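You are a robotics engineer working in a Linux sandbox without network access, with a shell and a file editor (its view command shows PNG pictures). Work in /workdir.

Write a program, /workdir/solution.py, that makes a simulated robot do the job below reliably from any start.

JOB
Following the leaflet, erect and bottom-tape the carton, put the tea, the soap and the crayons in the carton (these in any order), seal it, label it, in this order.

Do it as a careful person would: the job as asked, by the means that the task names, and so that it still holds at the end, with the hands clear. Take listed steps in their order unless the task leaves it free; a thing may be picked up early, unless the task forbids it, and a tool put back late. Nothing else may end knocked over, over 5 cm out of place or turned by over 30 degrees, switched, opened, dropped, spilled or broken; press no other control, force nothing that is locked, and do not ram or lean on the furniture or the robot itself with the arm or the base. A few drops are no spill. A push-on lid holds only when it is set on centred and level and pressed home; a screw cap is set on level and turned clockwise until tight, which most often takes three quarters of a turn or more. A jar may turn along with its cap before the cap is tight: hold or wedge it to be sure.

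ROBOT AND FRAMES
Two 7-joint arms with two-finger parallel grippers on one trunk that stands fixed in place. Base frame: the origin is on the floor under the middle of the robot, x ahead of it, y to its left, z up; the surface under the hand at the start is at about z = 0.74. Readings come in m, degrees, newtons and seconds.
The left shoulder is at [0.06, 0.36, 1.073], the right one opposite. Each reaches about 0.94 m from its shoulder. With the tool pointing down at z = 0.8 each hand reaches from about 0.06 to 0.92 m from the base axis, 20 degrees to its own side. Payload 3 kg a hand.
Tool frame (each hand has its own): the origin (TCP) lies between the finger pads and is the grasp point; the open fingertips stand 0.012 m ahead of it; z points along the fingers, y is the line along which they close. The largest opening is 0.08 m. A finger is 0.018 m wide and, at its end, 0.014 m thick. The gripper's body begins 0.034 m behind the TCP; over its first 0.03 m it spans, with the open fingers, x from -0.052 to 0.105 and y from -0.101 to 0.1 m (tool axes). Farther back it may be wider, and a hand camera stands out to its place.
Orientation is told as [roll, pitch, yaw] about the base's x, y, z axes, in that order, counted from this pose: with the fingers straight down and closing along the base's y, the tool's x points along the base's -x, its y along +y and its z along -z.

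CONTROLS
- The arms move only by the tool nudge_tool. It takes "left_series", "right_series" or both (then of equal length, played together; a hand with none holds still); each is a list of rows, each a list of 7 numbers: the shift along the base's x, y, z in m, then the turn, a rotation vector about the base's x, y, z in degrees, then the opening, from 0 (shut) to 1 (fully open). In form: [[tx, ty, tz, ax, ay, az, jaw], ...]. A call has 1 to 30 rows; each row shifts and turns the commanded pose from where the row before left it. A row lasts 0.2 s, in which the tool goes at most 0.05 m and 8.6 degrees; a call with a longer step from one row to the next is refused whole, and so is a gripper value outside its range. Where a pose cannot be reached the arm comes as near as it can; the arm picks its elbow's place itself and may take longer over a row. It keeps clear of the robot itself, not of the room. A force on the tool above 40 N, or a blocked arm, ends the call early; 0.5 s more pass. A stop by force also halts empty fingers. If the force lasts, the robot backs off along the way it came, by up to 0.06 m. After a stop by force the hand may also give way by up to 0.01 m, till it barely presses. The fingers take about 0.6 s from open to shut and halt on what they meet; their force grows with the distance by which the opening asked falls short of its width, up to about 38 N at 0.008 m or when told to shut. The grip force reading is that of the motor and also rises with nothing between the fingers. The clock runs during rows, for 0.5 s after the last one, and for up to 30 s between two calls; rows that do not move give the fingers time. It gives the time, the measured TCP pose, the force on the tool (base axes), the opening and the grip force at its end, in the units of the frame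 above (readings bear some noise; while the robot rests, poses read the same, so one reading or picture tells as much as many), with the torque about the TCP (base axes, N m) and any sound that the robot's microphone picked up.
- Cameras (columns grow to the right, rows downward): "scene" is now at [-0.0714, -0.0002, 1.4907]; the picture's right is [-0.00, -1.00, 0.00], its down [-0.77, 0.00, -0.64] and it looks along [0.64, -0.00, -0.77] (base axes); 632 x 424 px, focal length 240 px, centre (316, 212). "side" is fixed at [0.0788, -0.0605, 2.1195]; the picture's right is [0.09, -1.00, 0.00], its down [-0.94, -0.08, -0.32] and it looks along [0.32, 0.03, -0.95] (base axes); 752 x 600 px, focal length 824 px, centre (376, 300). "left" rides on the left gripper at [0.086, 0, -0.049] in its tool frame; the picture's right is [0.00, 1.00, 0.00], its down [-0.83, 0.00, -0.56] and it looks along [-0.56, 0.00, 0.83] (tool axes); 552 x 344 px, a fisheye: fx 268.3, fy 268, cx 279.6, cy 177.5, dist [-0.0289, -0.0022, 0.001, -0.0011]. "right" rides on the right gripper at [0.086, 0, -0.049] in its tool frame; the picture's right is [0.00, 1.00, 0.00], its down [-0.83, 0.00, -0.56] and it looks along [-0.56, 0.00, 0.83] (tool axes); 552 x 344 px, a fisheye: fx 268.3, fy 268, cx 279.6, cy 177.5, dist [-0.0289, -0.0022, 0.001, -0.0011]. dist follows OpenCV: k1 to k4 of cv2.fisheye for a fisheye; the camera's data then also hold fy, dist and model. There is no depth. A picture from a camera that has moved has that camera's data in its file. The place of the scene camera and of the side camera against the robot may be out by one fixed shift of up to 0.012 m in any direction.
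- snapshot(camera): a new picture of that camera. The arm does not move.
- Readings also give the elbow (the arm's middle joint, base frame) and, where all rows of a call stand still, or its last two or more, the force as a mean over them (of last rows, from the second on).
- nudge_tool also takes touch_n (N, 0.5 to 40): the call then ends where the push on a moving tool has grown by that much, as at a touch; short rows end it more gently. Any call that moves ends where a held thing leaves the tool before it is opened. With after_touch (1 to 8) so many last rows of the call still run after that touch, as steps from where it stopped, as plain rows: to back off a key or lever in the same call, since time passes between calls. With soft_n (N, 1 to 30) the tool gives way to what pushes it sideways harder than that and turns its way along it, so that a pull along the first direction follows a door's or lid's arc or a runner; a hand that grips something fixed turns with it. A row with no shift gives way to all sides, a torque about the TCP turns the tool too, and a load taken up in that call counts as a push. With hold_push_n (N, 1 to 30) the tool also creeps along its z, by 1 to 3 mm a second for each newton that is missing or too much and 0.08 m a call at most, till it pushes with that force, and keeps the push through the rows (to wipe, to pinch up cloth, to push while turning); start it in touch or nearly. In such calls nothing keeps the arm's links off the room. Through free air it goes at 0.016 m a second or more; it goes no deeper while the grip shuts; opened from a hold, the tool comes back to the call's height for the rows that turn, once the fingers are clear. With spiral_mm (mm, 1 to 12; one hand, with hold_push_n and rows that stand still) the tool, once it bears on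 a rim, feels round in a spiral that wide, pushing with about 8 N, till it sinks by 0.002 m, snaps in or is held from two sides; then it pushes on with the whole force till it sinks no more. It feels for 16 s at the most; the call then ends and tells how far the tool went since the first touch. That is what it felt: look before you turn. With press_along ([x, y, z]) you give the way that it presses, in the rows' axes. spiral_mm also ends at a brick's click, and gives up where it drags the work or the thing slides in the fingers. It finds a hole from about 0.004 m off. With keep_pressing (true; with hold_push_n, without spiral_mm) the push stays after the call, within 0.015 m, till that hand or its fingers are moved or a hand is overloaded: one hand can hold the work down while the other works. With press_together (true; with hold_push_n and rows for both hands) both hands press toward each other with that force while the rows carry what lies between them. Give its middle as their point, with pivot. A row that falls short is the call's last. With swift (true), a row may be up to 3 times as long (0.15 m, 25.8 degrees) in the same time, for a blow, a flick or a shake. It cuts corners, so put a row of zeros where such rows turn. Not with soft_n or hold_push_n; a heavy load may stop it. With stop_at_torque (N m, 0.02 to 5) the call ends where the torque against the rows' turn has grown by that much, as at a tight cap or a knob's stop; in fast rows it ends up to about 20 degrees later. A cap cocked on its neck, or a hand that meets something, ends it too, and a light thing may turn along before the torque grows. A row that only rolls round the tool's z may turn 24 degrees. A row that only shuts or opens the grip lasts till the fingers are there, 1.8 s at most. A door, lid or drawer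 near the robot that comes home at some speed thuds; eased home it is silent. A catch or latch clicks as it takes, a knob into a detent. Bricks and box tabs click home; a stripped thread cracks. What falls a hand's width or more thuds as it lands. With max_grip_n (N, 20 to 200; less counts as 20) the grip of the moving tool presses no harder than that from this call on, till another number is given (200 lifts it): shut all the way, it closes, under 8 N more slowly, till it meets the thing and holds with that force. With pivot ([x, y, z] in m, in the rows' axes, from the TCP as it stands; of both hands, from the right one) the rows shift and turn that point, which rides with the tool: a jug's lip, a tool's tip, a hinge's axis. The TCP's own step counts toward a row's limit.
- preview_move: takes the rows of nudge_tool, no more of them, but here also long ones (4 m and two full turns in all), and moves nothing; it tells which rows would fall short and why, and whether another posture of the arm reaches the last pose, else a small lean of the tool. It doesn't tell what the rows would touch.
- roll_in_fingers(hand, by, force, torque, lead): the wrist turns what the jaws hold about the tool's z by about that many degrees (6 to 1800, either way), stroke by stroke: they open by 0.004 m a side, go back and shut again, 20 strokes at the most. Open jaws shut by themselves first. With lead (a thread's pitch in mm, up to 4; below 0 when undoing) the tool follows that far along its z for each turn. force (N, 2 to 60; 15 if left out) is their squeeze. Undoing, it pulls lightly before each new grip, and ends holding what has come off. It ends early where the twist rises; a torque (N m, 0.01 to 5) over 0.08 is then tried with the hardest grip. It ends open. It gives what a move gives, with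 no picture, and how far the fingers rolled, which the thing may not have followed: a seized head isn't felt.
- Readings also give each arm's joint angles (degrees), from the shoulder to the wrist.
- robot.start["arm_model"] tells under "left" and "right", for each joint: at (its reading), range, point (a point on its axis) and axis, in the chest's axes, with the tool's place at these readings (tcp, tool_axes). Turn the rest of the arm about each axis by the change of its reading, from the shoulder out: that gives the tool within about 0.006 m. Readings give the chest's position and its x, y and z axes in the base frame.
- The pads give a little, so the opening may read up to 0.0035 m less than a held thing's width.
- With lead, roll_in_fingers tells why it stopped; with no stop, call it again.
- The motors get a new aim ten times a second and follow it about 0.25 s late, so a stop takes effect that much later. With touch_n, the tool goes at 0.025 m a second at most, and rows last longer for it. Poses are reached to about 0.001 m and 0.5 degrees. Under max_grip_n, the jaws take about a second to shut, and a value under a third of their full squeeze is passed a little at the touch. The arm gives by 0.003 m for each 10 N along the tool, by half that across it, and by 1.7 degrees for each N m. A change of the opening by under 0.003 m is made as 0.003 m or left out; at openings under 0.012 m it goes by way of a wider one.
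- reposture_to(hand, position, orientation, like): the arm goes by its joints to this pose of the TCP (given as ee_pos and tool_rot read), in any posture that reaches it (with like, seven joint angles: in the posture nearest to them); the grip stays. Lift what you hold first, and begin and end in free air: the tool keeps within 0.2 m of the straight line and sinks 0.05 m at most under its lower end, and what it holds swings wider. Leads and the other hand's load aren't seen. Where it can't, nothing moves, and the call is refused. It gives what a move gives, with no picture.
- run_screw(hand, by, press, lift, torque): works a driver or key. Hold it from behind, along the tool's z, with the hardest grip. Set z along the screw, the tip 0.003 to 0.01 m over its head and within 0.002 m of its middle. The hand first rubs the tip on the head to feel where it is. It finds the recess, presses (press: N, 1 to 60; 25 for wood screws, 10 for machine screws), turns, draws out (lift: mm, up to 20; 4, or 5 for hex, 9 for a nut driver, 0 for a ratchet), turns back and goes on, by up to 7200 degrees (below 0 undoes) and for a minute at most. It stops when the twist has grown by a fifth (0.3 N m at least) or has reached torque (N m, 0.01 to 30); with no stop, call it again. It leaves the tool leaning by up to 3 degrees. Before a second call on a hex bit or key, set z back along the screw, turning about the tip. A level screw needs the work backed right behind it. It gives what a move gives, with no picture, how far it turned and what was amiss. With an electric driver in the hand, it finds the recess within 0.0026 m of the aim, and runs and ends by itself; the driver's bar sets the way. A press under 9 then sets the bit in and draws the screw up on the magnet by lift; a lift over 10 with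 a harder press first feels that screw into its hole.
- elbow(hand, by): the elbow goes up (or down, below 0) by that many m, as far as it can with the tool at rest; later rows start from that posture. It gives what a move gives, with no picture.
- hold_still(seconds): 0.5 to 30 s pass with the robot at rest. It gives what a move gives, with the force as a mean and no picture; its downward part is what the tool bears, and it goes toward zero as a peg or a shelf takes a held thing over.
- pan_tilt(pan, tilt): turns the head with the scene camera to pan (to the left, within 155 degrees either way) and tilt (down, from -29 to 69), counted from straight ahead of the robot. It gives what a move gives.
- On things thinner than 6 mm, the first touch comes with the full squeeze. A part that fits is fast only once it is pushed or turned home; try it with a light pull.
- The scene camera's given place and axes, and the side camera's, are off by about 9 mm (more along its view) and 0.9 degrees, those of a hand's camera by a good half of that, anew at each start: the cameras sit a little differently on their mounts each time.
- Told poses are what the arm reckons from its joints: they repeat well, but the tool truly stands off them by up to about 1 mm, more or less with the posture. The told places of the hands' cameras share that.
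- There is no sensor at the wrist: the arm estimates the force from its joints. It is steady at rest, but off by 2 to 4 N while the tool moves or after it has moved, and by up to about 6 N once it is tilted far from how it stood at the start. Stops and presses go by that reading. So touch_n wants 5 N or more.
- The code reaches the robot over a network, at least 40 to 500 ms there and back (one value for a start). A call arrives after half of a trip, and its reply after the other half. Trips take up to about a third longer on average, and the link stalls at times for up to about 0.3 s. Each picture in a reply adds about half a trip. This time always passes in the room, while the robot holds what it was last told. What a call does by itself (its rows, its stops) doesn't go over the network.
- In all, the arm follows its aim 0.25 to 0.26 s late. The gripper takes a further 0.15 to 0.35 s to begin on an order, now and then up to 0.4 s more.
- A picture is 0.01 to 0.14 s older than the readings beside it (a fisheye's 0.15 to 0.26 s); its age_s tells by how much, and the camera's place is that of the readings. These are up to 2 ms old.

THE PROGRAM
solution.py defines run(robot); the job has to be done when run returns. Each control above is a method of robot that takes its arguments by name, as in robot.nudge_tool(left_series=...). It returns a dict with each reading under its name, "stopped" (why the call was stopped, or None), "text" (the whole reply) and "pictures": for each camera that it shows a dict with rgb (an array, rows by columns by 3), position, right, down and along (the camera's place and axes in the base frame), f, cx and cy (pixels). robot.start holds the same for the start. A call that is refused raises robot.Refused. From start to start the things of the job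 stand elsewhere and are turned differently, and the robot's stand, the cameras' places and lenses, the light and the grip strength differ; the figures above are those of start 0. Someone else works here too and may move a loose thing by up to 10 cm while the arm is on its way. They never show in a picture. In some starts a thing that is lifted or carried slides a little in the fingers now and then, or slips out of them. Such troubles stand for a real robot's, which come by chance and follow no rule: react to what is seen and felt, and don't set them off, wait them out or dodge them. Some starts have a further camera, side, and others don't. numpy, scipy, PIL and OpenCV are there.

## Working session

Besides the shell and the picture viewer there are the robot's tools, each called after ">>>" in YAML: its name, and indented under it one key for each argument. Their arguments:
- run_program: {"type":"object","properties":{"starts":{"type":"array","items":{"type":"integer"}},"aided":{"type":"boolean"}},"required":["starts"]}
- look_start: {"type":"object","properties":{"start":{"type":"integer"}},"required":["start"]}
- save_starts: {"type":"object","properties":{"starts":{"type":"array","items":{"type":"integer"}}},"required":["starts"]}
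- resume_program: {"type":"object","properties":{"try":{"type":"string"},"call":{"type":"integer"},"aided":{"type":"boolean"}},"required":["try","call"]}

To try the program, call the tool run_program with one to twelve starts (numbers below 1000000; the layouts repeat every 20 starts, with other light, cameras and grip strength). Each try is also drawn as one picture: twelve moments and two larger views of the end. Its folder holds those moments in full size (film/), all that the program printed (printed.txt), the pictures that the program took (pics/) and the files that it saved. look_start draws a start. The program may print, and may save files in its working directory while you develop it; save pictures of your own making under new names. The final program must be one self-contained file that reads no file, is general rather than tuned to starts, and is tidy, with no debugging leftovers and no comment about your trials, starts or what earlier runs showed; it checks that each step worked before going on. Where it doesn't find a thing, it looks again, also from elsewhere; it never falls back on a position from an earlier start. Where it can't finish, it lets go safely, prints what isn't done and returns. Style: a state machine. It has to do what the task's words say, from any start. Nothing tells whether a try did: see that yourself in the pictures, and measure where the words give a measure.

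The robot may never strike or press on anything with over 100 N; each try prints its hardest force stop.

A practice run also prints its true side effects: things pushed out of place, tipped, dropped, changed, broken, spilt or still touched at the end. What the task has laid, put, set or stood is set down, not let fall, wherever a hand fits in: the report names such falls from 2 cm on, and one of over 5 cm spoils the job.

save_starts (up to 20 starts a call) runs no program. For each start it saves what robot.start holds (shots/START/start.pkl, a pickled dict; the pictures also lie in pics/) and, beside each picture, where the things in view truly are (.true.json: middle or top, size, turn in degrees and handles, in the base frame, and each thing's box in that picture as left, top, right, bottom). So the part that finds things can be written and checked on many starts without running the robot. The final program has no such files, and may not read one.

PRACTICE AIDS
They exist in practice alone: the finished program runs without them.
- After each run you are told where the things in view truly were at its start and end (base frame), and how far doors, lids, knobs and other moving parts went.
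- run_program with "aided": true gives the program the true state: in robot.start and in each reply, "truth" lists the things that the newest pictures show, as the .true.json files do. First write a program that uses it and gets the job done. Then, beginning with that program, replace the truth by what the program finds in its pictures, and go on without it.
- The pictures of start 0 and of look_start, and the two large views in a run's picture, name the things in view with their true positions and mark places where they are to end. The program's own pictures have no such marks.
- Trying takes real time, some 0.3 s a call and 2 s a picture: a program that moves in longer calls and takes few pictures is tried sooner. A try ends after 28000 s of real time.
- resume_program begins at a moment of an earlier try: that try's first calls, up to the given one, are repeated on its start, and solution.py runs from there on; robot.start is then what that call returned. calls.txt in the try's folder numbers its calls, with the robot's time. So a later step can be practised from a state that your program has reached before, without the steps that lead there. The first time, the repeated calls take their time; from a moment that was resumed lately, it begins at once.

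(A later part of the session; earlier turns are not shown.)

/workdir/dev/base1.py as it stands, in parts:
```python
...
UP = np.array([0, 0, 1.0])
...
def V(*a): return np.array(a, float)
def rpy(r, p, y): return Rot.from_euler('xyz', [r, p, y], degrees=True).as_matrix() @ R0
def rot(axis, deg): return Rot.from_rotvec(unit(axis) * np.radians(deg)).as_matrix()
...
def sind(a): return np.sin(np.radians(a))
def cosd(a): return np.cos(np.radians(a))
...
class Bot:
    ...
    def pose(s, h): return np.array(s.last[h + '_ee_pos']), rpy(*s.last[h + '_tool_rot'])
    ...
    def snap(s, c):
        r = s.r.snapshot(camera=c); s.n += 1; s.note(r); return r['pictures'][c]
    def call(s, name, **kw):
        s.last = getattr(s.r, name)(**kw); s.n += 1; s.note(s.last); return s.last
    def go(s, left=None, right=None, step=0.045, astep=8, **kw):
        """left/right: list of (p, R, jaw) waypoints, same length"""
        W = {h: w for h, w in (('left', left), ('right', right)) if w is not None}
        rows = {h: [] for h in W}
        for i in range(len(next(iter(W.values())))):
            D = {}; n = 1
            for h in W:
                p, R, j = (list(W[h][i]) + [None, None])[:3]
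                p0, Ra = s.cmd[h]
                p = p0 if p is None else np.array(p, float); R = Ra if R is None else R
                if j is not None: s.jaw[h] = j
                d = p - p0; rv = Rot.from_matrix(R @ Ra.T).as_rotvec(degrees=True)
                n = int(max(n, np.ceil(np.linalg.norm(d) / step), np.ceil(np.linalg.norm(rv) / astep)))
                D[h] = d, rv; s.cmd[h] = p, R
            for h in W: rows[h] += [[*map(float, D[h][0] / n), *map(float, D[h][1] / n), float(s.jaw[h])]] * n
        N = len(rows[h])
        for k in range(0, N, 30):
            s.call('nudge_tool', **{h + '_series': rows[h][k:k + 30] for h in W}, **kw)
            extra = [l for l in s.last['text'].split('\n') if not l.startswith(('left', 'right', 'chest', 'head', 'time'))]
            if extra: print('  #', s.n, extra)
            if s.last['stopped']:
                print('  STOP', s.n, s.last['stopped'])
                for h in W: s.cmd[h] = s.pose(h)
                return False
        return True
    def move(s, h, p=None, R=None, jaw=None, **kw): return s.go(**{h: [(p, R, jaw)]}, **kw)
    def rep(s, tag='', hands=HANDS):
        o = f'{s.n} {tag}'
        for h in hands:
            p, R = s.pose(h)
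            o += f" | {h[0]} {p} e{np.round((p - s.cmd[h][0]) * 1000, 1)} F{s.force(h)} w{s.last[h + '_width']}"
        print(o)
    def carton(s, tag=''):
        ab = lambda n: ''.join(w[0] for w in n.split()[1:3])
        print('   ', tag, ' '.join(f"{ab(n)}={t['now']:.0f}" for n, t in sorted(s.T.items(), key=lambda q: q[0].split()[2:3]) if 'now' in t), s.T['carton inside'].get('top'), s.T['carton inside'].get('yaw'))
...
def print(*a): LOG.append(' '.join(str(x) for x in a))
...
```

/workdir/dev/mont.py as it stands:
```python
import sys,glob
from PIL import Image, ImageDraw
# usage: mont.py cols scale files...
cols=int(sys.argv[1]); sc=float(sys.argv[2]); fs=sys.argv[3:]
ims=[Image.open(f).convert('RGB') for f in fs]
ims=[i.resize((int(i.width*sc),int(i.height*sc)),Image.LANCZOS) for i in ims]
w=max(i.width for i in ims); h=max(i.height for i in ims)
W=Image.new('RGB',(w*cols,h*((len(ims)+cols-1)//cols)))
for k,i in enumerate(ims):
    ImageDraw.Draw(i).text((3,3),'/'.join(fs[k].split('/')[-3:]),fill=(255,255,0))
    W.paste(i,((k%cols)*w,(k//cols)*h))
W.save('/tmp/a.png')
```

```bash
cd /workdir; cat > L <<'EOF'
#!/bin/bash
d=$(ls -d /workdir/runs/* | sort -V | tail -1); echo $d; cat $(find $d -name log.txt)
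EOF
chmod +x L; bash L
```

```text
/workdir/runs/005_start10
  # 5 ["stopped in row 12 (right hand): the force on the tool changed by as much as was asked; the commanded pose now lies on the row's line, as far along as the tool got"]
  STOP 5 stopped in row 12 (right hand): the force on the tool changed by as much as was asked; the commanded pose now lies on the row's line, as far along as the tool got
5  | l [0.4984 0.2417 0.8003] e[-0.7 -0.4  0.3] F[-0.6  0.1 -0.7] w0.0 | r [0.6464 0.0564 0.7617] e[0. 0. 0.] F[0.4 0.8 2.5] w0.0
     lb=0 fb=0 bb=0 rb=0 lt=0 ft=0 bt=0 lw=2 bw=178 rw=2 [0.594, 0.243, 0.817] -88.0
6  | l [0.4982 0.2416 0.8005] e[-0.9 -0.5  0.5] F[-0.2  0.1 -0.7] w0.0 | r [0.6469 0.0569 0.7614] e[0.5 0.5 6.7] F[-2.6 -2.8 14.2] w0.0
     lb=0 fb=0 bb=0 rb=0 lt=0 ft=0 bt=0 lw=2 bw=178 rw=2 [0.595, 0.243, 0.817] -88.0
7  | l [0.4985 0.242  0.7578] e[-0.6 -0.1  0.3] F[ 0.4 -0.5  1. ] w0.0 | r [0.6472 0.0571 0.7614] e[0.8 0.7 6.7] F[-1.7 -1.9 13.4] w0.0
8 -0.128 | l [0.5099 0.2422 0.758 ] e[-1.2 -0.3  0.5] F[-1.8  0.2 -0.4] w0.0
9 -0.127 | l [0.5104 0.2423 0.7581] e[-1.7 -0.3  0.6] F[-2.7 -0.1 -0.1] w0.0
10 -0.126 | l [0.5123 0.2418 0.7577] e[-0.8 -0.8  0.2] F[-1.6 -0.3 -0.2] w0.0
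11 -0.125 | l [0.5125 0.2418 0.7577] e[-1.6 -0.8  0.2] F[-2.6 -0.3 -0.1] w0.0
12 -0.124 | l [0.514  0.242  0.7578] e[-1.1 -0.7  0.3] F[-3.  -0.8  0.4] w0.0
13 -0.123 | l [0.5142 0.2422 0.7578] e[-1.9 -0.5  0.3] F[-3.2 -0.4  0.1] w0.0
15 5 | l [0.5157 0.2423 0.7635] e[-0.6 -0.4  0.1] F[-1.  -0.4 -0.9] w0.0
     lb=-1 fb=1 bb=0 rb=0 lt=0 ft=-0 bt=0 lw=2 bw=178 rw=2 [0.6, 0.245, 0.817] -89.0
16 10 | l [0.5165 0.2421 0.7697] e[-0.6 -0.6  0.4] F[-0.2 -0.7 -0.3] w0.0
     lb=-1 fb=1 bb=0 rb=0 lt=0 ft=-0 bt=0 lw=2 bw=178 rw=2 [0.6, 0.245, 0.817] -89.0
17 15 | l [0.5174 0.2423 0.7752] e[-1.  -0.5  0.1] F[0.2 0.3 0. ] w0.0
     lb=-1 fb=1 bb=0 rb=0 lt=0 ft=-0 bt=0 lw=2 bw=178 rw=2 [0.6, 0.245, 0.817] -89.0
18 20 | l [0.5196 0.2422 0.7814] e[-0.6 -0.7  0.6] F[ 0.4  0.4 -1. ] w0.0
     lb=-1 fb=1 bb=0 rb=0 lt=0 ft=-0 bt=0 lw=2 bw=178 rw=2 [0.6, 0.245, 0.817] -89.0
19 25 | l [0.5213 0.2423 0.7861] e[-1.1 -0.6 -0.1] F[ 0.2  0.4 -1.1] w0.0
     lb=-1 fb=1 bb=0 rb=0 lt=0 ft=-0 bt=0 lw=2 bw=178 rw=2 [0.6, 0.245, 0.817] -89.0
20 30 | l [0.5248 0.2426 0.7919] e[-0.4 -0.4  0.4] F[ 0.1 -0.3 -0.7] w0.0
     lb=-1 fb=1 bb=0 rb=0 lt=0 ft=-0 bt=0 lw=2 bw=178 rw=2 [0.6, 0.245, 0.817] -89.0
21 35 | l [0.5276 0.2423 0.7972] e[-0.8 -0.8  0.7] F[ 0.  -1.6  0.2] w0.0
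     lb=-1 fb=1 bb=0 rb=0 lt=0 ft=-0 bt=0 lw=2 bw=178 rw=2 [0.6, 0.245, 0.817] -89.0
22 40 | l [0.5311 0.2423 0.8016] e[-0.9 -1.   0.4] F[ 0.2  0.2 -0.5] w0.0
     lb=-1 fb=1 bb=0 rb=0 lt=0 ft=-0 bt=0 lw=2 bw=178 rw=2 [0.6, 0.245, 0.817] -89.0
    rel lb=-1 fb=1 bb=0 rb=0 lt=0 ft=-0 bt=0 lw=2 bw=178 rw=2 [0.6, 0.245, 0.817] -89.0
    rel lb=-1 fb=1 bb=0 rb=0 lt=0 ft=-0 bt=0 lw=2 bw=178 rw=2 [0.6, 0.245, 0.817] -89.0
```

```bash
cd /workdir; python3 dev/mont.py 3 1.0 $(ls runs/005_start10/pics/*left.png | tail -3)
```

```text
(no output)
```

View /tmp/a.png

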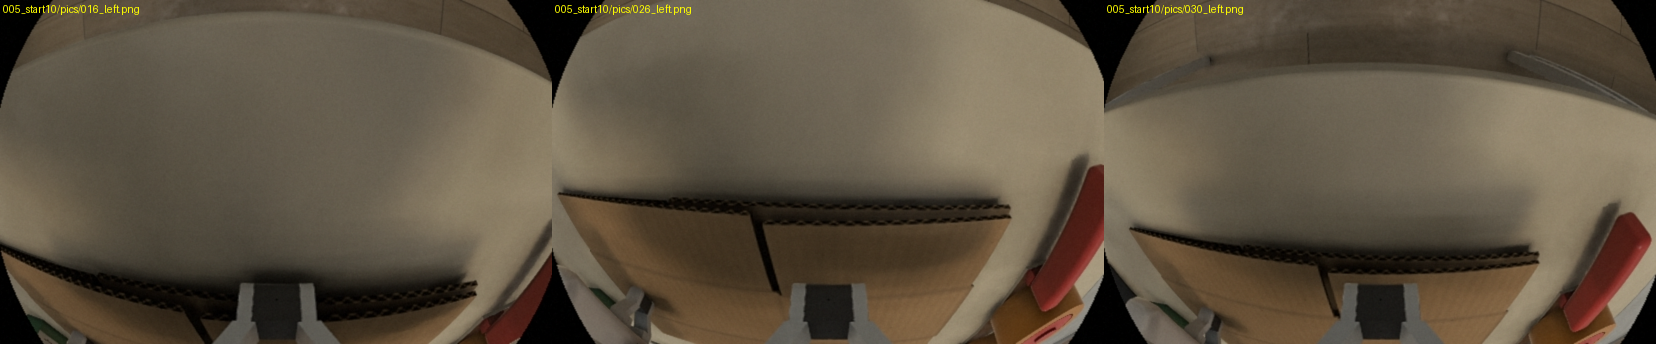

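```bash
cd /workdir/dev; cat > e4.py <<'EOF'
def main(b):
    c = V(0.639, 0.247, 0.74); ex = V(cosd(-88), sind(-88), 0); ey = np.cross(UP, ex)
    C = lambda x, y, z: c + x * ex + y * ey + z * UP
    b.go(left=[([0.5, 0.5, 1.05], rpy(0, 0, 0), 0)], right=[([0.55, -0.2, 1.0], rpy(0, 0, 0), 0.7)])
    b.snap('side'); b.snap('scene')
    RR = rpy(0, 0, 2)
    b.go(left=[(C(0.0, -0.14, 0.06), rpy(0, 0, 2))], right=[(C(0.02, 0.1, 0.06), RR)]); b.rep()
    b.move('right', C(0.02, 0.1, 0.01), touch_n=6, step=0.004); b.rep(); b.carton()
    b.move('right', b.cmd['right'][0] - UP * 0.008); b.rep(); b.carton()
    b.move('left', C(0.0, -0.14, 0.0175)); b.rep()
    for y in (-0.128, -0.126, -0.124, -0.123, -0.122):
        b.move('left', C(0.0, y, 0.0175)); b.rep(y, ['left'])
    for a in range(5, 51, 5):
        b.move('left', C(0.0, -0.055 - 0.067 * cosd(a), 0.0175 + 0.067 * sind(a))); b.rep(a, ['left']); b.carton()
    b.snap('left')
    b.move('left', b.cmd['left'][0] - ey * 0.04); b.carton('rel')
    b.call('hold_still', seconds=3); b.carton('rel')
    b.snap('left')
EOF
cat base1.py e4.py > ../solution.py
```

```text
(no output)
```

>>> run_program:
  starts: [10]
  aided: true

```text
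start 10: the program ran to its end; ended at 26 s after 26 calls; force stops 0; side effects: none; picture: runs/006_start10/film.png
truly, at the start (base frame, m): tea middle [0.734, -0.096, 0.77], turned 19.0 degrees; carton inside top [0.594, 0.245, 0.813], turned -88.0 degrees; soap middle [0.515, -0.2, 0.757], turned -90.0 degrees; crayons middle [0.497, -0.355, 0.754], turned -38.0 degrees; return waybill middle [0.665, -0.24, 0.815], turned -90.0 degrees; carton left bottom flap middle [0.555, 0.274, 0.748], turned to 0.0 degrees (shut 90.0, open 0.0); carton front bottom flap middle [0.552, 0.244, 0.742], turned to 0.0 degrees (shut 90.0, open 0.0); carton left wall middle [0.637, 0.277, 0.748], turned to 2.0 degrees (shut 90.0, open 0.0); carton back bottom flap middle [0.557, 0.104, 0.751], turned to 0.0 degrees (shut 90.0, open 0.0); label feeder middle [0.691, -0.24, 0.777], turned -90.0 degrees; carton right bottom flap middle [0.562, 0.074, 0.744], turned to -0.0 degrees (shut 90.0, open 0.0); red tape gun middle [0.634, 0.454, 0.769], turned 10.0 degrees; carton back wall middle [0.644, 0.107, 0.751], turned to 178.0 degrees (shut 90.0, open 0.0); carton left top flap middle [0.72, 0.28, 0.748], turned to 0.0 degrees (shut 90.0, open 0.0); carton front top flap middle [0.725, 0.25, 0.742], turned to 0.0 degrees (shut 90.0, open 0.0); carton right wall middle [0.645, 0.077, 0.744], turned to 2.0 degrees (shut 90.0, open 0.0)
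truly, at the end (base frame, m): tea middle [0.734, -0.096, 0.77], turned 19.0 degrees; carton inside top [0.594, 0.245, 0.813], turned -88.0 degrees; soap middle [0.515, -0.2, 0.757], turned -90.0 degrees; return waybill middle [0.665, -0.24, 0.815], turned -90.0 degrees; carton back top flap middle [0.73, 0.11, 0.751], turned to 0.0 degrees (shut 90.0, open 0.0); carton back wall middle [0.644, 0.107, 0.751], turned to 178.0 degrees (shut 90.0, open 0.0); carton left bottom flap middle [0.555, 0.274, 0.748], turned to 0.0 degrees (shut 90.0, open 0.0); carton front bottom flap middle [0.552, 0.244, 0.742], turned to 0.0 degrees (shut 90.0, open 0.0); carton front top flap middle [0.725, 0.25, 0.742], turned to 0.0 degrees (shut 90.0, open 0.0); carton back bottom flap middle [0.557, 0.104, 0.751], turned to 0.0 degrees (shut 90.0, open 0.0); carton right bottom flap middle [0.562, 0.074, 0.744], turned to -0.0 degrees (shut 90.0, open 0.0); carton left top flap middle [0.72, 0.28, 0.748], turned to 0.0 degrees (shut 90.0, open 0.0); carton left wall middle [0.637, 0.277, 0.748], turned to 2.0 degrees (shut 90.0, open 0.0); red tape gun middle [0.634, 0.454, 0.769], turned 10.0 degrees; leaflet middle [0.969, 0.13, 0.873], turned -90.0 degrees; label feeder middle [0.691, -0.24, 0.777], turned -90.0 degrees
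truly, parts that move: carton left bottom flap turns from 90 (shut) to 0 (open) degrees: 0 at the start, 0 to 0 on the way, 0 at the end; carton front bottom flap turns from 90 (shut) to 0 (open) degrees: 0 at the start, 0 to 0 on the way, 0 at the end; carton left wall turns from 90 (shut) to 0 (open) degrees: 2 at the start, 2 to 2 on the way, 2 at the end; carton back bottom flap turns from 90 (shut) to 0 (open) degrees: 0 at the start, 0 to 0 on the way, 0 at the end; carton right bottom flap turns from 90 (shut) to 0 (open) degrees: -0 at the start, -0 to -0 on the way, -0 at the end; carton back wall turns from 90 (shut) to 0 (open) degrees: 178 at the start, 178 to 178 on the way, 178 at the end; carton left top flap turns from 90 (shut) to 0 (open) degrees: 0 at the start, 0 to 0 on the way, 0 at the end; carton front top flap turns from 90 (shut) to 0 (open) degrees: 0 at the start, 0 to 0 on the way, 0 at the end
```

```bash
cd /workdir; bash L
```

```text
/workdir/runs/006_start10
4  | l [0.499  0.2846 0.8422] e[-0.1 42.5 42.2] F[ 0.4 -0.4  0.2] w0.0 | r [0.6974 0.1346 0.8442] e[-42.2 -95.9  44.2] F[-0.6  1.1  2.3] w0.0561
5  | l [0.499  0.2846 0.8423] e[-0.1 42.5 42.3] F[ 0.5 -0.4 -0.1] w0.0 | r [0.6958 0.1335 0.7984] e[-43.8 -97.   48.4] F[0.8 1.6 2.3] w0.0561
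     lb=0 fb=0 bb=0 rb=-0 lt=0 ft=0 bt=0 lw=2 bw=178 rw=2 [0.594, 0.245, 0.813] -88.0
6  | l [0.499  0.2847 0.8423] e[-0.1 42.6 42.3] F[ 0.5 -0.3  0. ] w0.0 | r [0.6952 0.1334 0.7906] e[-44.4 -97.1  48.6] F[-0.3  1.7  2.8] w0.0561
     lb=0 fb=0 bb=0 rb=-0 lt=0 ft=0 bt=0 lw=2 bw=178 rw=2 [0.594, 0.245, 0.813] -88.0
7  | l [0.4988 0.2841 0.7997] e[-0.3 42.  42.2] F[-0.2 -0.1  1.2] w0.0 | r [0.695  0.1339 0.7911] e[-44.6 -96.6  49.1] F[0.5 0.6 1.2] w0.0561
8 -0.128 | l [0.5106 0.2847 0.7998] e[-0.5 42.2 42.3] F[-1.2  0.3  1. ] w0.0
9 -0.126 | l [0.5132 0.2852 0.7994] e[ 0.1 42.6 41.9] F[-0.3 -0.4  0.3] w0.0
10 -0.124 | l [0.5151 0.2852 0.7994] e[ 0.  42.5 41.9] F[0.5 0.1 1.2] w0.0
11 -0.123 | l [0.5159 0.2852 0.7991] e[-0.2 42.5 41.6] F[-0.2  0.6  1. ] w0.0
12 -0.122 | l [0.5171 0.2853 0.7991] e[ 0.  42.6 41.6] F[-0.4 -0.4  0.6] w0.0
13 5 | l [0.517  0.2856 0.8047] e[-0.3 42.8 41.4] F[ 0.1 -0.3  0.1] w0.0
     lb=0 fb=0 bb=0 rb=-0 lt=0 ft=0 bt=0 lw=2 bw=178 rw=2 [0.594, 0.245, 0.813] -88.0
14 10 | l [0.5179 0.2854 0.8106] e[-0.2 42.6 41.5] F[ 0.1 -0.7 -0.4] w0.0
     lb=0 fb=0 bb=0 rb=-0 lt=0 ft=0 bt=0 lw=2 bw=178 rw=2 [0.594, 0.245, 0.813] -88.0
15 15 | l [0.5189 0.2856 0.8167] e[-0.5 42.8 41.9] F[ 0.1 -0.4 -0.6] w0.0
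     lb=0 fb=0 bb=0 rb=-0 lt=0 ft=0 bt=0 lw=2 bw=178 rw=2 [0.594, 0.245, 0.813] -88.0
16 20 | l [0.5207 0.2858 0.8226] e[-0.4 42.9 42.2] F[ 0.5 -0.1 -0.3] w0.0
     lb=0 fb=0 bb=0 rb=-0 lt=0 ft=0 bt=0 lw=2 bw=178 rw=2 [0.594, 0.245, 0.813] -88.0
17 25 | l [0.5232 0.2858 0.8274] e[-0.1 42.8 41.6] F[-0.6 -0.3 -0.7] w0.0
     lb=0 fb=0 bb=0 rb=-0 lt=0 ft=0 bt=0 lw=2 bw=178 rw=2 [0.594, 0.245, 0.813] -88.0
18 30 | l [0.5263 0.286  0.8334] e[ 0.3 42.9 42.4] F[-0.5  0.5 -0.6] w0.0
     lb=0 fb=0 bb=0 rb=-0 lt=0 ft=0 bt=0 lw=2 bw=178 rw=2 [0.594, 0.245, 0.813] -88.0
19 35 | l [0.5292 0.2859 0.8374] e[ 0.  42.7 41.5] F[ 0.3 -1.  -0.2] w0.0
     lb=0 fb=0 bb=0 rb=-0 lt=0 ft=0 bt=0 lw=2 bw=178 rw=2 [0.594, 0.245, 0.813] -88.0
20 40 | l [0.533  0.2857 0.8424] e[ 0.3 42.4 41.8] F[ 0.4 -1.  -0.6] w0.0
     lb=0 fb=0 bb=0 rb=-0 lt=0 ft=0 bt=0 lw=2 bw=178 rw=2 [0.594, 0.245, 0.813] -88.0
21 45 | l [0.5366 0.2859 0.8464] e[-0.1 42.5 41.5] F[ 0.3  0.3 -0.6] w0.0
     lb=0 fb=0 bb=0 rb=-0 lt=0 ft=0 bt=0 lw=2 bw=178 rw=2 [0.594, 0.245, 0.813] -88.0
22 50 | l [0.5409 0.286  0.8506] e[-0.1 42.4 41.8] F[-0.8 -1.6 -0.3] w0.0
     lb=0 fb=0 bb=0 rb=-0 lt=0 ft=0 bt=0 lw=2 bw=178 rw=2 [0.594, 0.245, 0.813] -88.0
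    rel lb=0 fb=0 bb=0 rb=-0 lt=0 ft=0 bt=0 lw=2 bw=178 rw=2 [0.594, 0.245, 0.813] -88.0
    rel lb=0 fb=0 bb=0 rb=-0 lt=0 ft=0 bt=0 lw=2 bw=178 rw=2 [0.594, 0.245, 0.813] -88.0
```

```bash
cd /workdir/dev; python3 - <<'EOF'
s=open('base1.py').read()
s=s.replace("""if not l.startswith(('left', 'right', 'chest', 'head', 'time'))]""","""if l.split(':')[0] not in s.last]""")
s=s.replace("if extra: print('  #', s.n, extra)","if extra and not s.last['stopped']: print('  #', s.n, extra)")
s=s.replace("print('  STOP', s.n, s.last['stopped'])","print('  STOP', s.n, s.last['stopped'][:90])")
s=s.replace("""                return False
        return True""","""                return False
        if any(np.linalg.norm(s.pose(h)[0] - s.cmd[h][0]) > 0.02 for h in W):
            print('  SHORT', s.n, {k: v for k, v in s.last.items() if k not in s.r.start and 'allow' not in k})
            for h in W: s.cmd[h] = s.pose(h)
            return False
        return True""")
open('base1.py','w').write(s)
EOF
cat > e5.py <<'EOF'
def main(b):
    c = V(0.639, 0.247, 0.74); ex = V(cosd(-88), sind(-88), 0); ey = np.cross(UP, ex)
    C = lambda x, y, z: c + x * ex + y * ey + z * UP
    b.go(left=[([0.5, 0.5, 1.05], rpy(0, 0, 0), 0)], right=[([0.55, -0.2, 1.0], rpy(0, 0, 0), 0.7)])
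    RR = rpy(0, 0, 2)
    b.go(left=[(C(0.0, -0.14, 0.06), rpy(0, 0, 2))], right=[(C(0.02, 0.1, 0.06), RR)]); b.rep()
    print(b.last['text'])
    r = b.r.preview_move(right_series=[[0, 0.1, 0, 0, 0, 0, 0]]); print(r)
    def test(RL, RR, dx=0, dz=0):
        b.go(left=[([0.55 + dx, 0.2, 0.9 + dz], RL, 0)], right=[([0.55, -0.2, 0.9], RR, 0)])
        b.go(left=[([0.55 + dx, -0.02, 0.9 + dz], RL, 0)], right=[([0.55, 0.02, 0.9], RR, 0)], step=0.008); b.rep()
    test(rpy(0, 0, 0), rpy(0, 0, 0))
    test(rpy(0, 0, -90), rpy(0, 0, 90))
    test(rot([1, 0, 0], -15) @ rpy(0, 0, -90), rot([1, 0, 0], 15) @ rpy(0, 0, 90))
    test(rot([1, 0, 0], -30) @ rpy(0, 0, -90), rot([1, 0, 0], 30) @ rpy(0, 0, 90))
    test(rot([1, 0, 0], -50) @ rpy(0, 0, -90), rot([1, 0, 0], 50) @ rpy(0, 0, 90))
EOF
cat base1.py e5.py > ../solution.py
```

```text
(no output)
```

>>> run_program:
  starts: [10]
  aided: true

```text
start 10: the program ran to its end; ended at 43 s after 13 calls; force stops 4, the hardest at 54 N; side effects: none; picture: runs/007_start10/film.png
truly, at the start (base frame, m): tea middle [0.734, -0.096, 0.77], turned 19.0 degrees; carton inside top [0.594, 0.245, 0.813], turned -88.0 degrees; soap middle [0.515, -0.2, 0.757], turned -90.0 degrees; crayons middle [0.497, -0.355, 0.754], turned -38.0 degrees; return waybill middle [0.665, -0.24, 0.815], turned -90.0 degrees; carton left bottom flap middle [0.555, 0.274, 0.748], turned to 0.0 degrees (shut 90.0, open 0.0); carton front bottom flap middle [0.552, 0.244, 0.742], turned to 0.0 degrees (shut 90.0, open 0.0); carton left wall middle [0.637, 0.277, 0.748], turned to 2.0 degrees (shut 90.0, open 0.0); carton back bottom flap middle [0.557, 0.104, 0.751], turned to 0.0 degrees (shut 90.0, open 0.0);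 label feeder middle [0.691, -0.24, 0.777], turned -90.0 degrees; carton right bottom flap middle [0.562, 0.074, 0.744], turned to -0.0 degrees (shut 90.0, open 0.0); red tape gun middle [0.634, 0.454, 0.769], turned 10.0 degrees; carton back wall middle [0.644, 0.107, 0.751], turned to 178.0 degrees (shut 90.0, open 0.0); carton left top flap middle [0.72, 0.28, 0.748], turned to 0.0 degrees (shut 90.0, open 0.0); carton front top flap middle [0.725, 0.25, 0.742], turned to 0.0 degrees (shut 90.0, open 0.0); carton right wall middle [0.645, 0.077, 0.744], turned to 2.0 degrees (shut 90.0, open 0.0)
truly, at the end (base frame, m): tea middle [0.734, -0.096, 0.77], turned 19.0 degrees; carton inside top [0.594, 0.245, 0.813], turned -88.0 degrees; soap middle [0.515, -0.2, 0.757], turned -90.0 degrees; crayons middle [0.497, -0.355, 0.754], turned -38.0 degrees; return waybill middle [0.665, -0.24, 0.815], turned -90.0 degrees; carton right bottom flap middle [0.562, 0.074, 0.744], turned to -0.0 degrees (shut 90.0, open 0.0); carton back bottom flap middle [0.557, 0.104, 0.751], turned to 0.0 degrees (shut 90.0, open 0.0); carton right wall middle [0.645, 0.077, 0.744], turned to 2.0 degrees (shut 90.0, open 0.0); carton back wall middle [0.644, 0.107, 0.751], turned to 178.0 degrees (shut 90.0, open 0.0); carton right top flap middle [0.727, 0.08, 0.744], turned to -0.0 degrees (shut 90.0, open 0.0); carton back top flap middle [0.73, 0.11, 0.751], turned to 0.0 degrees (shut 90.0, open 0.0); carton front bottom flap middle [0.552, 0.244, 0.742], turned to 0.0 degrees (shut 90.0, open 0.0); label feeder middle [0.691, -0.24, 0.777], turned -90.0 degrees; carton left bottom flap middle [0.555, 0.274, 0.748], turned to 0.0 degrees (shut 90.0, open 0.0); carton left wall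 middle [0.637, 0.277, 0.748], turned to 2.0 degrees (shut 90.0, open 0.0); carton front top flap middle [0.725, 0.25, 0.742], turned to 0.0 degrees (shut 90.0, open 0.0)
truly, parts that move: carton left bottom flap turns from 90 (shut) to 0 (open) degrees: 0 at the start, 0 to 0 on the way, 0 at the end; carton front bottom flap turns from 90 (shut) to 0 (open) degrees: 0 at the start, 0 to 0 on the way, 0 at the end; carton left wall turns from 90 (shut) to 0 (open) degrees: 2 at the start, 2 to 2 on the way, 2 at the end; carton back bottom flap turns from 90 (shut) to 0 (open) degrees: 0 at the start, 0 to 0 on the way, 0 at the end; carton right bottom flap turns from 90 (shut) to 0 (open) degrees: -0 at the start, -0 to -0 on the way, -0 at the end; carton back wall turns from 90 (shut) to 0 (open) degrees: 178 at the start, 178 to 178 on the way, 178 at the end; carton left top flap turns from 90 (shut) to 0 (open) degrees: 0 at the start, 0 to 0 on the way, 0 at the end; carton front top flap turns from 90 (shut) to 0 (open) degrees: 0 at the start, 0 to 0 on the way, 0 at the end
```

```bash
cd /workdir; bash L
```

```text
/workdir/runs/007_start10
  SHORT 2 {'right hand out of reach, approached as far as the arm can': 'row 10 (row 10: the arm is stretched; short by 0.028 m and 0.0 degrees)'}
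2  | l [0.4988 0.2844 0.842 ] e[0. 0. 0.] F[-0.2  0.3  0.6] w0.0 | r [0.6966 0.1354 0.8436] e[0. 0. 0.] F[1.  0.4 1.9] w0.0561
time_s: 4.7
left_ee_pos: [0.4988, 0.2844, 0.842]
left_tool_rot: [-0.2, -0.1, 1.7]
left_wrist_force: [-0.2, 0.3, 0.6]
left_ft_torque: [0.05, -0.02, 0.15]
left_width: 0.0
left_grasp_force: 25.9
left_joint angles: [6.7, 9.4, 2.9, 147.9, -0.8, 22.6, 12.0]
left_elbow: [0.1918, 0.3399, 1.3709]
right_ee_pos: [0.6966, 0.1354, 0.8436]
right_tool_rot: [-0.2, -0.1, 1.3]
right_wrist_force: [1.0, 0.4, 1.9]
right_ft_torque: [0.06, 0.02, 0.07]
right_width: 0.0561
right_grasp_force: 0.1
right_joint angles: [35.5, 76.3, 8.2, 28.6, -8.4, 75.4, 38.3]
right_elbow: [0.3189, -0.1608, 1.0691]
right hand out of reach, approached as far as the arm can: row 10 (row 10: the arm is stretched; short by 0.028 m and 0.0 degrees)
left joints allow a turn about the tool's z of: [260.0, -110.0]
right joints allow a turn about the tool's z of: [80.0, -250.0]
chest position: [-0.0, -0.0, 1.0729]
chest axes: [[1.0, 0.0, 0.0001], [0.0, 1.0, 0.0], [-0.0001, 0.0, 1.0]]
head pan, tilt: [1.7, 49.2]
{'stopped': None, 'text': 'right hand would fall short: row 1 (row 1: the arm is stretched; short by 0.098 m and 0.0 degrees; no clear posture reaches the last pose from here)', 'right hand would fall short': 'row 1 (row 1: the arm is stretched; short by 0.098 m and 0.0 degrees; no clear posture reaches the last pose from here)', 'truth': [{'name': 'tea', 'centre': [0.734, -0.096, 0.77], 'size': [0.05, 0.075, 0.06], 'yaw': 19.0, 'tilt': 0, 'foot_top_z': [0.74, 0.8]}, {'name': 'carton inside', 'top': [0.594, 0.245, 0.813], 'size': [0.188, 0.128], 'yaw': -88.0}, {'name': 'soap', 'centre': [0.515, -0.2, 0.757], 'size': [0.052, 0.085, 0.034], 'yaw': -90.0, 'tilt': 0, 'foot_top_z': [0.74, 0.774]},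 {'name': 'crayons', 'centre': [0.497, -0.355, 0.754], 'size': [0.048, 0.1, 0.028], 'yaw': -38.0, 'tilt': 0, 'foot_top_z': [0.74, 0.768]}, {'name': 'return waybill', 'centre': [0.665, -0.24, 0.815], 'size': [0.066, 0.113, 0.0], 'yaw': -90.0, 'tilt': 0, 'foot_top_z': [0.814, 0.816]}, {'name': 'carton back top flap', 'centre': [0.73, 0.11, 0.751], 'handles': [[0.757, 0.111, 0.751]], 'moves': 'turns', 'axis': [-0.04, 1.0, 0.0], 'pivot': [0.694, 0.109, 0.751], 'now': 0.0, 'shut_open': [90.0, 0.0]}, {'name': 'carton left bottom flap', 'centre': [0.555, 0.274, 0.748], 'handles': [[0.529, 0.251, 0.749]], 'moves': 'turns', 'axis': [0.04, -1.0, 0.03], 'pivot': [0.591, 0.275, 0.748], 'now': 0.0, 'shut_open': [90.0, 0.0]}, {'name': 'carton back wall', 'centre': [0.644, 0.107, 0.751], 'moves': 'turns', 'axis': [-1.0, -0.04, 0.0], 'pivot': [0.647, 0.007, 0.749], 'now': 178.0, 'shut_open': [90.0, 0.0]}, {'name': 'carton front bottom flap', 'centre': [0.552, 0.244, 0.742], 'handles': [[0.524, 0.275, 0.742]], 'moves': 'turns', 'axis': [-0.04, 1.0, 0.0], 'pivot': [0.588, 0.245, 0.742], 'now': 0.0, 'shut_open': [90.0, 0.0]}, {'name': 'carton right wall', 'centre': [0.645, 0.077, 0.744], 'moves': 'turns', 'axis': [-1.0, -0.04, 0.0], 'pivot': [0.642, 0.147, 0.743], 'now': 2.0, 'shut_open': [90.0, 0.0]}, {'name': 'carton front top flap', 'centre': [0.725, 0.25, 0.742], 'handles': [[0.752, 0.251, 0.742]], 'moves': 'turns', 'axis': [0.04, -1.0, 0.0], 'pivot': [0.689, 0.249, 0.742], 'now': 0.0, 'shut_open': [90.0, 0.0]}, {'name': 'carton left wall', 'centre': [0.637, 0.277, 0.748], 'moves': 'turns', 'axis': [-1.0, -0.04, 0.0], 'pivot': [0.64, 0.207, 0.749], 'now': 2.0, 'shut_open': [90.0, 0.0]}, {'name': 'carton back bottom flap', 'centre': [0.557, 0.104, 0.751], 'handles': [[0.531, 0.071, 0.751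]], 'moves': 'turns', 'axis': [0.04, -1.0, 0.0], 'pivot': [0.593, 0.105, 0.751], 'now': 0.0, 'shut_open': [90.0, 0.0]}, {'name': 'carton left top flap', 'centre': [0.72, 0.28, 0.748], 'handles': [[0.747, 0.281, 0.748]], 'moves': 'turns', 'axis': [-0.04, 1.0, -0.03], 'pivot': [0.684, 0.279, 0.748], 'now': 0.0, 'shut_open': [90.0, 0.0]}, {'name': 'carton right bottom flap', 'centre': [0.562, 0.074, 0.744], 'handles': [[0.534, 0.095, 0.743]], 'moves': 'turns', 'axis': [-0.04, 1.0, -0.03], 'pivot': [0.598, 0.075, 0.744], 'now': -0.0, 'shut_open': [90.0, 0.0]}, {'name': 'red tape gun', 'centre': [0.634, 0.454, 0.769], 'size': [0.307, 0.125, 0.058], 'yaw': 10.0, 'tilt': 0, 'foot_top_z': [0.74, 0.798], 'handles': [[0.545, 0.421, 0.769]]}], 'pictures': {}}
  STOP 4 stopped in row 17 (left hand): the force on the tool passed its limit at 54 N (the reading
4  | l [0.5564 0.0965 0.8964] e[0. 0. 0.] F[ 1.1  0.9 -0.5] w0.0 | r [ 0.5561 -0.0961  0.8986] e[0. 0. 0.] F[0.7 0.5 0.9] w0.0
  SHORT 6 {'left hand out of reach, approached as far as the arm can': 'row 20 (row 20: the arm would meet the other arm; short by 0.007 m and 0.0 degrees)', 'stops so far': '1, the hardest at 54 N'}
6  | l [0.5513 0.0533 0.9004] e[0. 0. 0.] F[-0.4 12.9  1.6] w0.0 | r [ 0.5501 -0.0494  0.8997] e[0. 0. 0.] F[ -0.5 -13.7   0.9] w0.0
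  STOP 8 stopped in row 24 (right hand): the force on the tool passed its limit at 51 N (the readin
8  | l [0.554  0.0372 0.8987] e[0. 0. 0.] F[-0.3 -0.7 -0.2] w0.0 | r [ 0.5545 -0.0368  0.8994] e[0. 0. 0.] F[-0.4  0.   2.3] w0.0099
  STOP 10 stopped in row 27 (right hand): the force on the tool passed its limit at 51 N (the readin
10  | l [0.5563 0.0175 0.8999] e[0. 0. 0.] F[ 0.9 -0.3  0. ] w0.0 | r [ 0.5578 -0.0198  0.9014] e[0. 0. 0.] F[-0.8 -0.6  1.6] w0.0
  STOP 12 stopped in row 28 (left hand): the force on the tool passed its limit at 53 N (the reading
12  | l [0.5578 0.0138 0.8997] e[0. 0. 0.] F[0.8 0.9 0.5] w0.0 | r [ 0.5571 -0.0159  0.8987] e[0. 0. 0.] F[-0.4 -1.8  0.6] w0.0
```

```bash
cd /workdir/dev; python3 - <<'EOF'
s=open('base1.py').read()
s=s.replace("if any(np.linalg.norm(s.pose(h)[0] - s.cmd[h][0]) > 0.02 for h in W):","if any('out of reach' in k for k in s.last):")
s=s.replace("""extra = [l for l in s.last['text'].split('\\n') if l.split(':')[0] not in s.last]""","""extra = [l for l in s.last['text'].split('\\n') if not l.startswith(('left_', 'right_', 'chest', 'head', 'time', 'stops so')) and 'allow a turn' not in l]""")
open('base1.py','w').write(s)
EOF
cat > e4.py <<'EOF'
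def main(b):
    c = V(0.639, 0.247, 0.74); ex = V(cosd(-88), sind(-88), 0); ey = np.cross(UP, ex)
    C = lambda x, y, z: c + x * ex + y * ey + z * UP
    b.go(left=[([0.5, 0.5, 1.05], rpy(0, 0, 0), 0.7)], right=[([0.45, -0.2, 1.0], rpy(0, 0, 0), 0.)])
    b.snap('side'); b.snap('scene')
    RR = rpy(0, 0, 2)
    b.go(left=[(C(0.09, 0.1, 0.06), RR)]); b.rep()
    b.move('left', C(0.09, 0.1, 0.01), touch_n=6, step=0.004); b.rep(); b.carton()
    b.move('left', b.cmd['left'][0] - UP * 0.008); b.rep(); b.carton()
    x = 0.13
    b.move('right', C(x, -0.14, 0.06), RR); b.rep()
    b.move('right', C(x, -0.14, 0.016)); b.rep()
    for y in (-0.131, -0.129, -0.127, -0.125):
        b.move('right', C(x, y, 0.016)); b.rep(y, ['right'])
    for a in range(5, 51, 5):
        b.move('right', C(x, -0.057 - 0.068 * cosd(a), 0.016 + 0.068 * sind(a))); b.rep(a, ['right']); b.carton()
    b.snap('right')
    b.move('right', b.cmd['right'][0] - ey * 0.04); b.carton('rel')
    b.call('hold_still', seconds=3); b.carton('rel')
EOF
cat base1.py e4.py > ../solution.py
```

```text
(no output)
```

>>> run_program:
  starts: [10]
  aided: true

```text
start 10: the program ran to its end; ended at 28 s after 25 calls; force stops 0; side effects: return box back top is still touched; picture: runs/008_start10/film.png
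truly, at the start (base frame, m): tea middle [0.734, -0.096, 0.77], turned 19.0 degrees; carton inside top [0.594, 0.245, 0.813], turned -88.0 degrees; soap middle [0.515, -0.2, 0.757], turned -90.0 degrees; crayons middle [0.497, -0.355, 0.754], turned -38.0 degrees; return waybill middle [0.665, -0.24, 0.815], turned -90.0 degrees; carton left bottom flap middle [0.555, 0.274, 0.748], turned to 0.0 degrees (shut 90.0, open 0.0); carton front bottom flap middle [0.552, 0.244, 0.742], turned to 0.0 degrees (shut 90.0, open 0.0); carton left wall middle [0.637, 0.277, 0.748], turned to 2.0 degrees (shut 90.0, open 0.0); carton back bottom flap middle [0.557, 0.104, 0.751], turned to 0.0 degrees (shut 90.0, open 0.0); label feeder middle [0.691, -0.24, 0.777], turned -90.0 degrees; carton right bottom flap middle [0.562, 0.074, 0.744], turned to -0.0 degrees (shut 90.0, open 0.0); red tape gun middle [0.634, 0.454, 0.769], turned 10.0 degrees; carton back wall middle [0.644, 0.107, 0.751], turned to 178.0 degrees (shut 90.0, open 0.0); carton left top flap middle [0.72, 0.28, 0.748], turned to 0.0 degrees (shut 90.0, open 0.0); carton front top flap middle [0.725, 0.25, 0.742], turned to 0.0 degrees (shut 90.0, open 0.0); carton right wall middle [0.645, 0.077, 0.744], turned to 2.0 degrees (shut 90.0, open 0.0)
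truly, at the end (base frame, m): tea middle [0.734, -0.096, 0.77], turned 19.0 degrees; carton inside top [0.596, 0.245, 0.814], turned -88.0 degrees; soap middle [0.515, -0.2, 0.757], turned -90.0 degrees; crayons middle [0.497, -0.355, 0.754], turned -38.0 degrees; return waybill middle [0.665, -0.24, 0.815], turned -90.0 degrees; carton back top flap middle [0.732, 0.11, 0.75], turned to 0.6 degrees (shut 90.0, open 0.0); carton front top flap middle [0.727, 0.25, 0.742], turned to 0.2 degrees (shut 90.0, open 0.0); carton back wall middle [0.646, 0.107, 0.751], turned to 178.0 degrees (shut 90.0, open 0.0); carton back bottom flap middle [0.559, 0.104, 0.751], turned to 0.0 degrees (shut 90.0, open 0.0); carton left top flap middle [0.722, 0.28, 0.748], turned to 0.0 degrees (shut 90.0, open 0.0); carton right bottom flap middle [0.564, 0.074, 0.744], turned to -0.0 degrees (shut 90.0, open 0.0); carton left wall middle [0.639, 0.277, 0.748], turned to 2.0 degrees (shut 90.0, open 0.0); carton front bottom flap middle [0.554, 0.243, 0.742], turned to -0.0 degrees (shut 90.0, open 0.0); carton left bottom flap middle [0.557, 0.274, 0.748], turned to 0.0 degrees (shut 90.0, open 0.0); leaflet middle [0.969, 0.13, 0.873], turned -90.0 degrees; red tape gun middle [0.634, 0.454, 0.769], turned 10.0 degrees
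truly, parts that move: carton left bottom flap turns from 90 (shut) to 0 (open) degrees: 0 at the start, 0 to 0 on the way, 0 at the end; carton front bottom flap turns from 90 (shut) to 0 (open) degrees: 0 at the start, 0 to 0 on the way, -0 at the end; carton left wall turns from 90 (shut) to 0 (open) degrees: 2 at the start, 2 to 2 on the way, 2 at the end; carton back bottom flap turns from 90 (shut) to 0 (open) degrees: 0 at the start, 0 to 0 on the way, 0 at the end; carton right bottom flap turns from 90 (shut) to 0 (open) degrees: -0 at the start, -0 to -0 on the way, -0 at the end; carton back wall turns from 90 (shut) to 0 (open) degrees: 178 at the start, 178 to 178 on the way, 178 at the end; carton left top flap turns from 90 (shut) to 0 (open) degrees: 0 at the start, 0 to 0 on the way, 0 at the end; carton front top flap turns from 90 (shut) to 0 (open) degrees: 0 at the start, 0 to 0.2 on the way, 0.2 at the end
```

```bash
cd /workdir; bash L
```

```text
/workdir/runs/008_start10
4  | l [0.7415 0.1601 0.7995] e[-0.6 -0.4 -0.5] F[-0.2 -0.5  1.1] w0.0561 | r [ 0.4497 -0.2002  1.0004] e[-0.3 -0.2  0.4] F[-0.1  1.5  1.1] w0.0
  STOP 5 stopped in row 12 (left hand): the force on the tool changed by as much as was asked; the 
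5  | l [0.7414 0.1597 0.7643] e[0. 0. 0.] F[-0.1 -0.2  0.9] w0.0561 | r [ 0.4497 -0.2004  1.0002] e[-0.3 -0.4  0.2] F[-0.5  1.7  1.6] w0.0
     lb=0 fb=0 bb=0 rb=-0 lt=0 ft=0 bt=0 lw=2 bw=178 rw=2 [0.594, 0.245, 0.813] -88.0
6  | l [0.7422 0.1592 0.7637] e[ 0.8 -0.5  7.4] F[-5.7  0.6 13.4] w0.0561 | r [ 0.4493 -0.2004  1.0004] e[-0.7 -0.4  0.4] F[-0.5  1.7  1.5] w0.0
     lb=0 fb=0 bb=0 rb=-0 lt=0 ft=0 bt=1 lw=2 bw=178 rw=2 [0.595, 0.245, 0.814] -88.0
  # 7 ['right hand out of reach, approached as far as the arm can: row 9 (row 9: the arm would meet the other arm; short by 0.031 m and 0.0 degrees)']
  SHORT 7 {'right hand out of reach, approached as far as the arm can': 'row 9 (row 9: the arm would meet the other arm; short by 0.031 m and 0.0 degrees)'}
7  | l [0.7427 0.1592 0.7637] e[ 1.3 -0.5  7.4] F[-4.5 -0.5 13.5] w0.0561 | r [0.4988 0.0858 0.8173] e[0. 0. 0.] F[0.8 0.7 0.4] w0.0
  # 8 ['right hand out of reach, approached as far as the arm can: row 1 (row 1: the arm would meet the other arm; short by 0.031 m and 0.0 degrees)']
  SHORT 8 {'right hand out of reach, approached as far as the arm can': 'row 1 (row 1: the arm would meet the other arm; short by 0.031 m and 0.0 degrees)'}
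8  | l [0.7427 0.1592 0.7637] e[ 1.3 -0.5  7.4] F[-4.3 -0.7 13.4] w0.0561 | r [0.4991 0.0864 0.8143] e[0. 0. 0.] F[0.4 0.9 0.7] w0.0
  # 9 ['right hand out of reach, approached as far as the arm can: row 1 (row 1: the arm would meet the other arm; short by 0.033 m and 0.0 degrees)']
  SHORT 9 {'right hand out of reach, approached as far as the arm can': 'row 1 (row 1: the arm would meet the other arm; short by 0.033 m and 0.0 degrees)'}
9 -0.131 | r [0.4991 0.0864 0.8143] e[0. 0. 0.] F[0.5 1.  0.7] w0.0
  # 10 ['right hand out of reach, approached as far as the arm can: row 1 (row 1: the arm would meet the other arm; short by 0.033 m and 0.0 degrees)']
  SHORT 10 {'right hand out of reach, approached as far as the arm can': 'row 1 (row 1: the arm would meet the other arm; short by 0.033 m and 0.0 degrees)'}
10 -0.129 | r [0.4991 0.0864 0.8144] e[0. 0. 0.] F[0.4 1.  0.7] w0.0
  # 11 ['right hand out of reach, approached as far as the arm can: row 1 (row 1: the arm would meet the other arm; short by 0.033 m and 0.0 degrees)']
  SHORT 11 {'right hand out of reach, approached as far as the arm can': 'row 1 (row 1: the arm would meet the other arm; short by 0.033 m and 0.0 degrees)'}
11 -0.127 | r [0.4991 0.0864 0.8144] e[0. 0. 0.] F[0.4 1.  0.8] w0.0
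  # 12 ['right hand out of reach, approached as far as the arm can: row 1 (row 1: the arm would meet the other arm; short by 0.034 m and 0.0 degrees)']
  SHORT 12 {'right hand out of reach, approached as far as the arm can': 'row 1 (row 1: the arm would meet the other arm; short by 0.034 m and 0.0 degrees)'}
12 -0.125 | r [0.4991 0.0864 0.8144] e[0. 0. 0.] F[0.3 1.  0.7] w0.0
  # 13 ['right hand out of reach, approached as far as the arm can: row 1 (row 1: the arm would meet the other arm; short by 0.031 m and 0.0 degrees)']
  SHORT 13 {'right hand out of reach, approached as far as the arm can': 'row 1 (row 1: the arm would meet the other arm; short by 0.031 m and 0.0 degrees)'}
13 5 | r [0.4991 0.0864 0.8144] e[0. 0. 0.] F[0.4 0.9 0.7] w0.0
     lb=0 fb=0 bb=0 rb=-0 lt=0 ft=0 bt=1 lw=2 bw=178 rw=2 [0.596, 0.245, 0.814] -88.0
  # 14 ['right hand out of reach, approached as far as the arm can: row 1 (row 1: the arm would meet the other arm; short by 0.029 m and 0.0 degrees)']
  SHORT 14 {'right hand out of reach, approached as far as the arm can': 'row 1 (row 1: the arm would meet the other arm; short by 0.029 m and 0.0 degrees)'}
14 10 | r [0.4991 0.0864 0.8144] e[0. 0. 0.] F[0.4 1.  0.7] w0.0
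     lb=0 fb=0 bb=0 rb=-0 lt=0 ft=0 bt=1 lw=2 bw=178 rw=2 [0.596, 0.245, 0.814] -88.0
  # 15 ['right hand out of reach, approached as far as the arm can: row 1 (row 1: the arm would meet the other arm; short by 0.027 m and 0.0 degrees)']
  SHORT 15 {'right hand out of reach, approached as far as the arm can': 'row 1 (row 1: the arm would meet the other arm; short by 0.027 m and 0.0 degrees)'}
15 15 | r [0.4991 0.0864 0.8144] e[0. 0. 0.] F[0.4 0.9 0.7] w0.0
     lb=0 fb=0 bb=0 rb=-0 lt=0 ft=0 bt=1 lw=2 bw=178 rw=2 [0.596, 0.245, 0.814] -88.0
  # 16 ['right hand out of reach, approached as far as the arm can: row 1 (row 1: the arm would meet the other arm; short by 0.025 m and 0.0 degrees)']
  SHORT 16 {'right hand out of reach, approached as far as the arm can': 'row 1 (row 1: the arm would meet the other arm; short by 0.025 m and 0.0 degrees)'}
16 20 | r [0.4991 0.0864 0.8144] e[0. 0. 0.] F[0.4 0.9 0.7] w0.0
     lb=0 fb=0 bb=0 rb=-0 lt=0 ft=0 bt=1 lw=2 bw=178 rw=2 [0.596, 0.245, 0.814] -88.0
  # 17 ['right hand out of reach, approached as far as the arm can: row 1 (row 1: the arm would meet the other arm; short by 0.024 m and 0.0 degrees)']
  SHORT 17 {'right hand out of reach, approached as far as the arm can': 'row 1 (row 1: the arm would meet the other arm; short by 0.024 m and 0.0 degrees)'}
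17 25 | r [0.4991 0.0864 0.8143] e[0. 0. 0.] F[0.4 0.9 0.7] w0.0
     lb=0 fb=0 bb=0 rb=-0 lt=0 ft=0 bt=1 lw=2 bw=178 rw=2 [0.596, 0.245, 0.814] -88.0
  # 18 ['right hand out of reach, approached as far as the arm can: row 1 (row 1: the arm would meet the other arm; short by 0.023 m and 0.0 degrees)']
  SHORT 18 {'right hand out of reach, approached as far as the arm can': 'row 1 (row 1: the arm would meet the other arm; short by 0.023 m and 0.0 degrees)'}
18 30 | r [0.4991 0.0864 0.8144] e[0. 0. 0.] F[0.3 1.  0.7] w0.0
     lb=0 fb=0 bb=0 rb=-0 lt=0 ft=0 bt=1 lw=2 bw=178 rw=2 [0.596, 0.245, 0.814] -88.0
  # 19 ['right hand out of reach, approached as far as the arm can: row 1 (row 1: the arm would meet the other arm; short by 0.023 m and 0.0 degrees)']
  SHORT 19 {'right hand out of reach, approached as far as the arm can': 'row 1 (row 1: the arm would meet the other arm; short by 0.023 m and 0.0 degrees)'}
19 35 | r [0.4991 0.0864 0.8144] e[0. 0. 0.] F[0.4 1.  0.6] w0.0
     lb=0 fb=0 bb=0 rb=-0 lt=0 ft=0 bt=1 lw=2 bw=178 rw=2 [0.596, 0.245, 0.814] -88.0
  # 20 ['right hand out of reach, approached as far as the arm can: row 1 (row 1: the arm would meet the other arm; short by 0.023 m and 0.0 degrees)']
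  SHORT 20 {'right hand out of reach, approached as far as the arm can': 'row 1 (row 1: the arm would meet the other arm; short by 0.023 m and 0.0 degrees)'}
20 40 | r [0.4991 0.0864 0.8143] e[0. 0. 0.] F[0.4 0.9 0.7] w0.0
     lb=0 fb=0 bb=0 rb=-0 lt=0 ft=0 bt=1 lw=2 bw=178 rw=2 [0.596, 0.245, 0.814] -88.0
  # 21 ['right hand out of reach, approached as far as the arm can: row 1 (row 1: the arm would meet the other arm; short by 0.024 m and 0.0 degrees)']
  SHORT 21 {'right hand out of reach, approached as far as the arm can': 'row 1 (row 1: the arm would meet the other arm; short by 0.024 m and 0.0 degrees)'}
21 45 | r [0.4991 0.0864 0.8144] e[0. 0. 0.] F[0.4 0.9 0.7] w0.0
     lb=0 fb=0 bb=0 rb=-0 lt=0 ft=0 bt=1 lw=2 bw=178 rw=2 [0.596, 0.245, 0.814] -88.0
  # 22 ['right hand out of reach, approached as far as the arm can: row 1 (row 1: the arm would meet the other arm; short by 0.026 m and 0.0 degrees)']
  SHORT 22 {'right hand out of reach, approached as far as the arm can': 'row 1 (row 1: the arm would meet the other arm; short by 0.026 m and 0.0 degrees)'}
22 50 | r [0.4991 0.0864 0.8143] e[0. 0. 0.] F[0.4 0.9 0.7] w0.0
     lb=0 fb=0 bb=0 rb=-0 lt=0 ft=0 bt=1 lw=2 bw=178 rw=2 [0.596, 0.245, 0.814] -88.0
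    rel lb=0 fb=0 bb=0 rb=-0 lt=0 ft=0 bt=1 lw=2 bw=178 rw=2 [0.596, 0.245, 0.814] -88.0
    rel lb=0 fb=-0 bb=0 rb=-0 lt=0 ft=0 bt=1 lw=2 bw=178 rw=2 [0.596, 0.245, 0.814] -88.0
```

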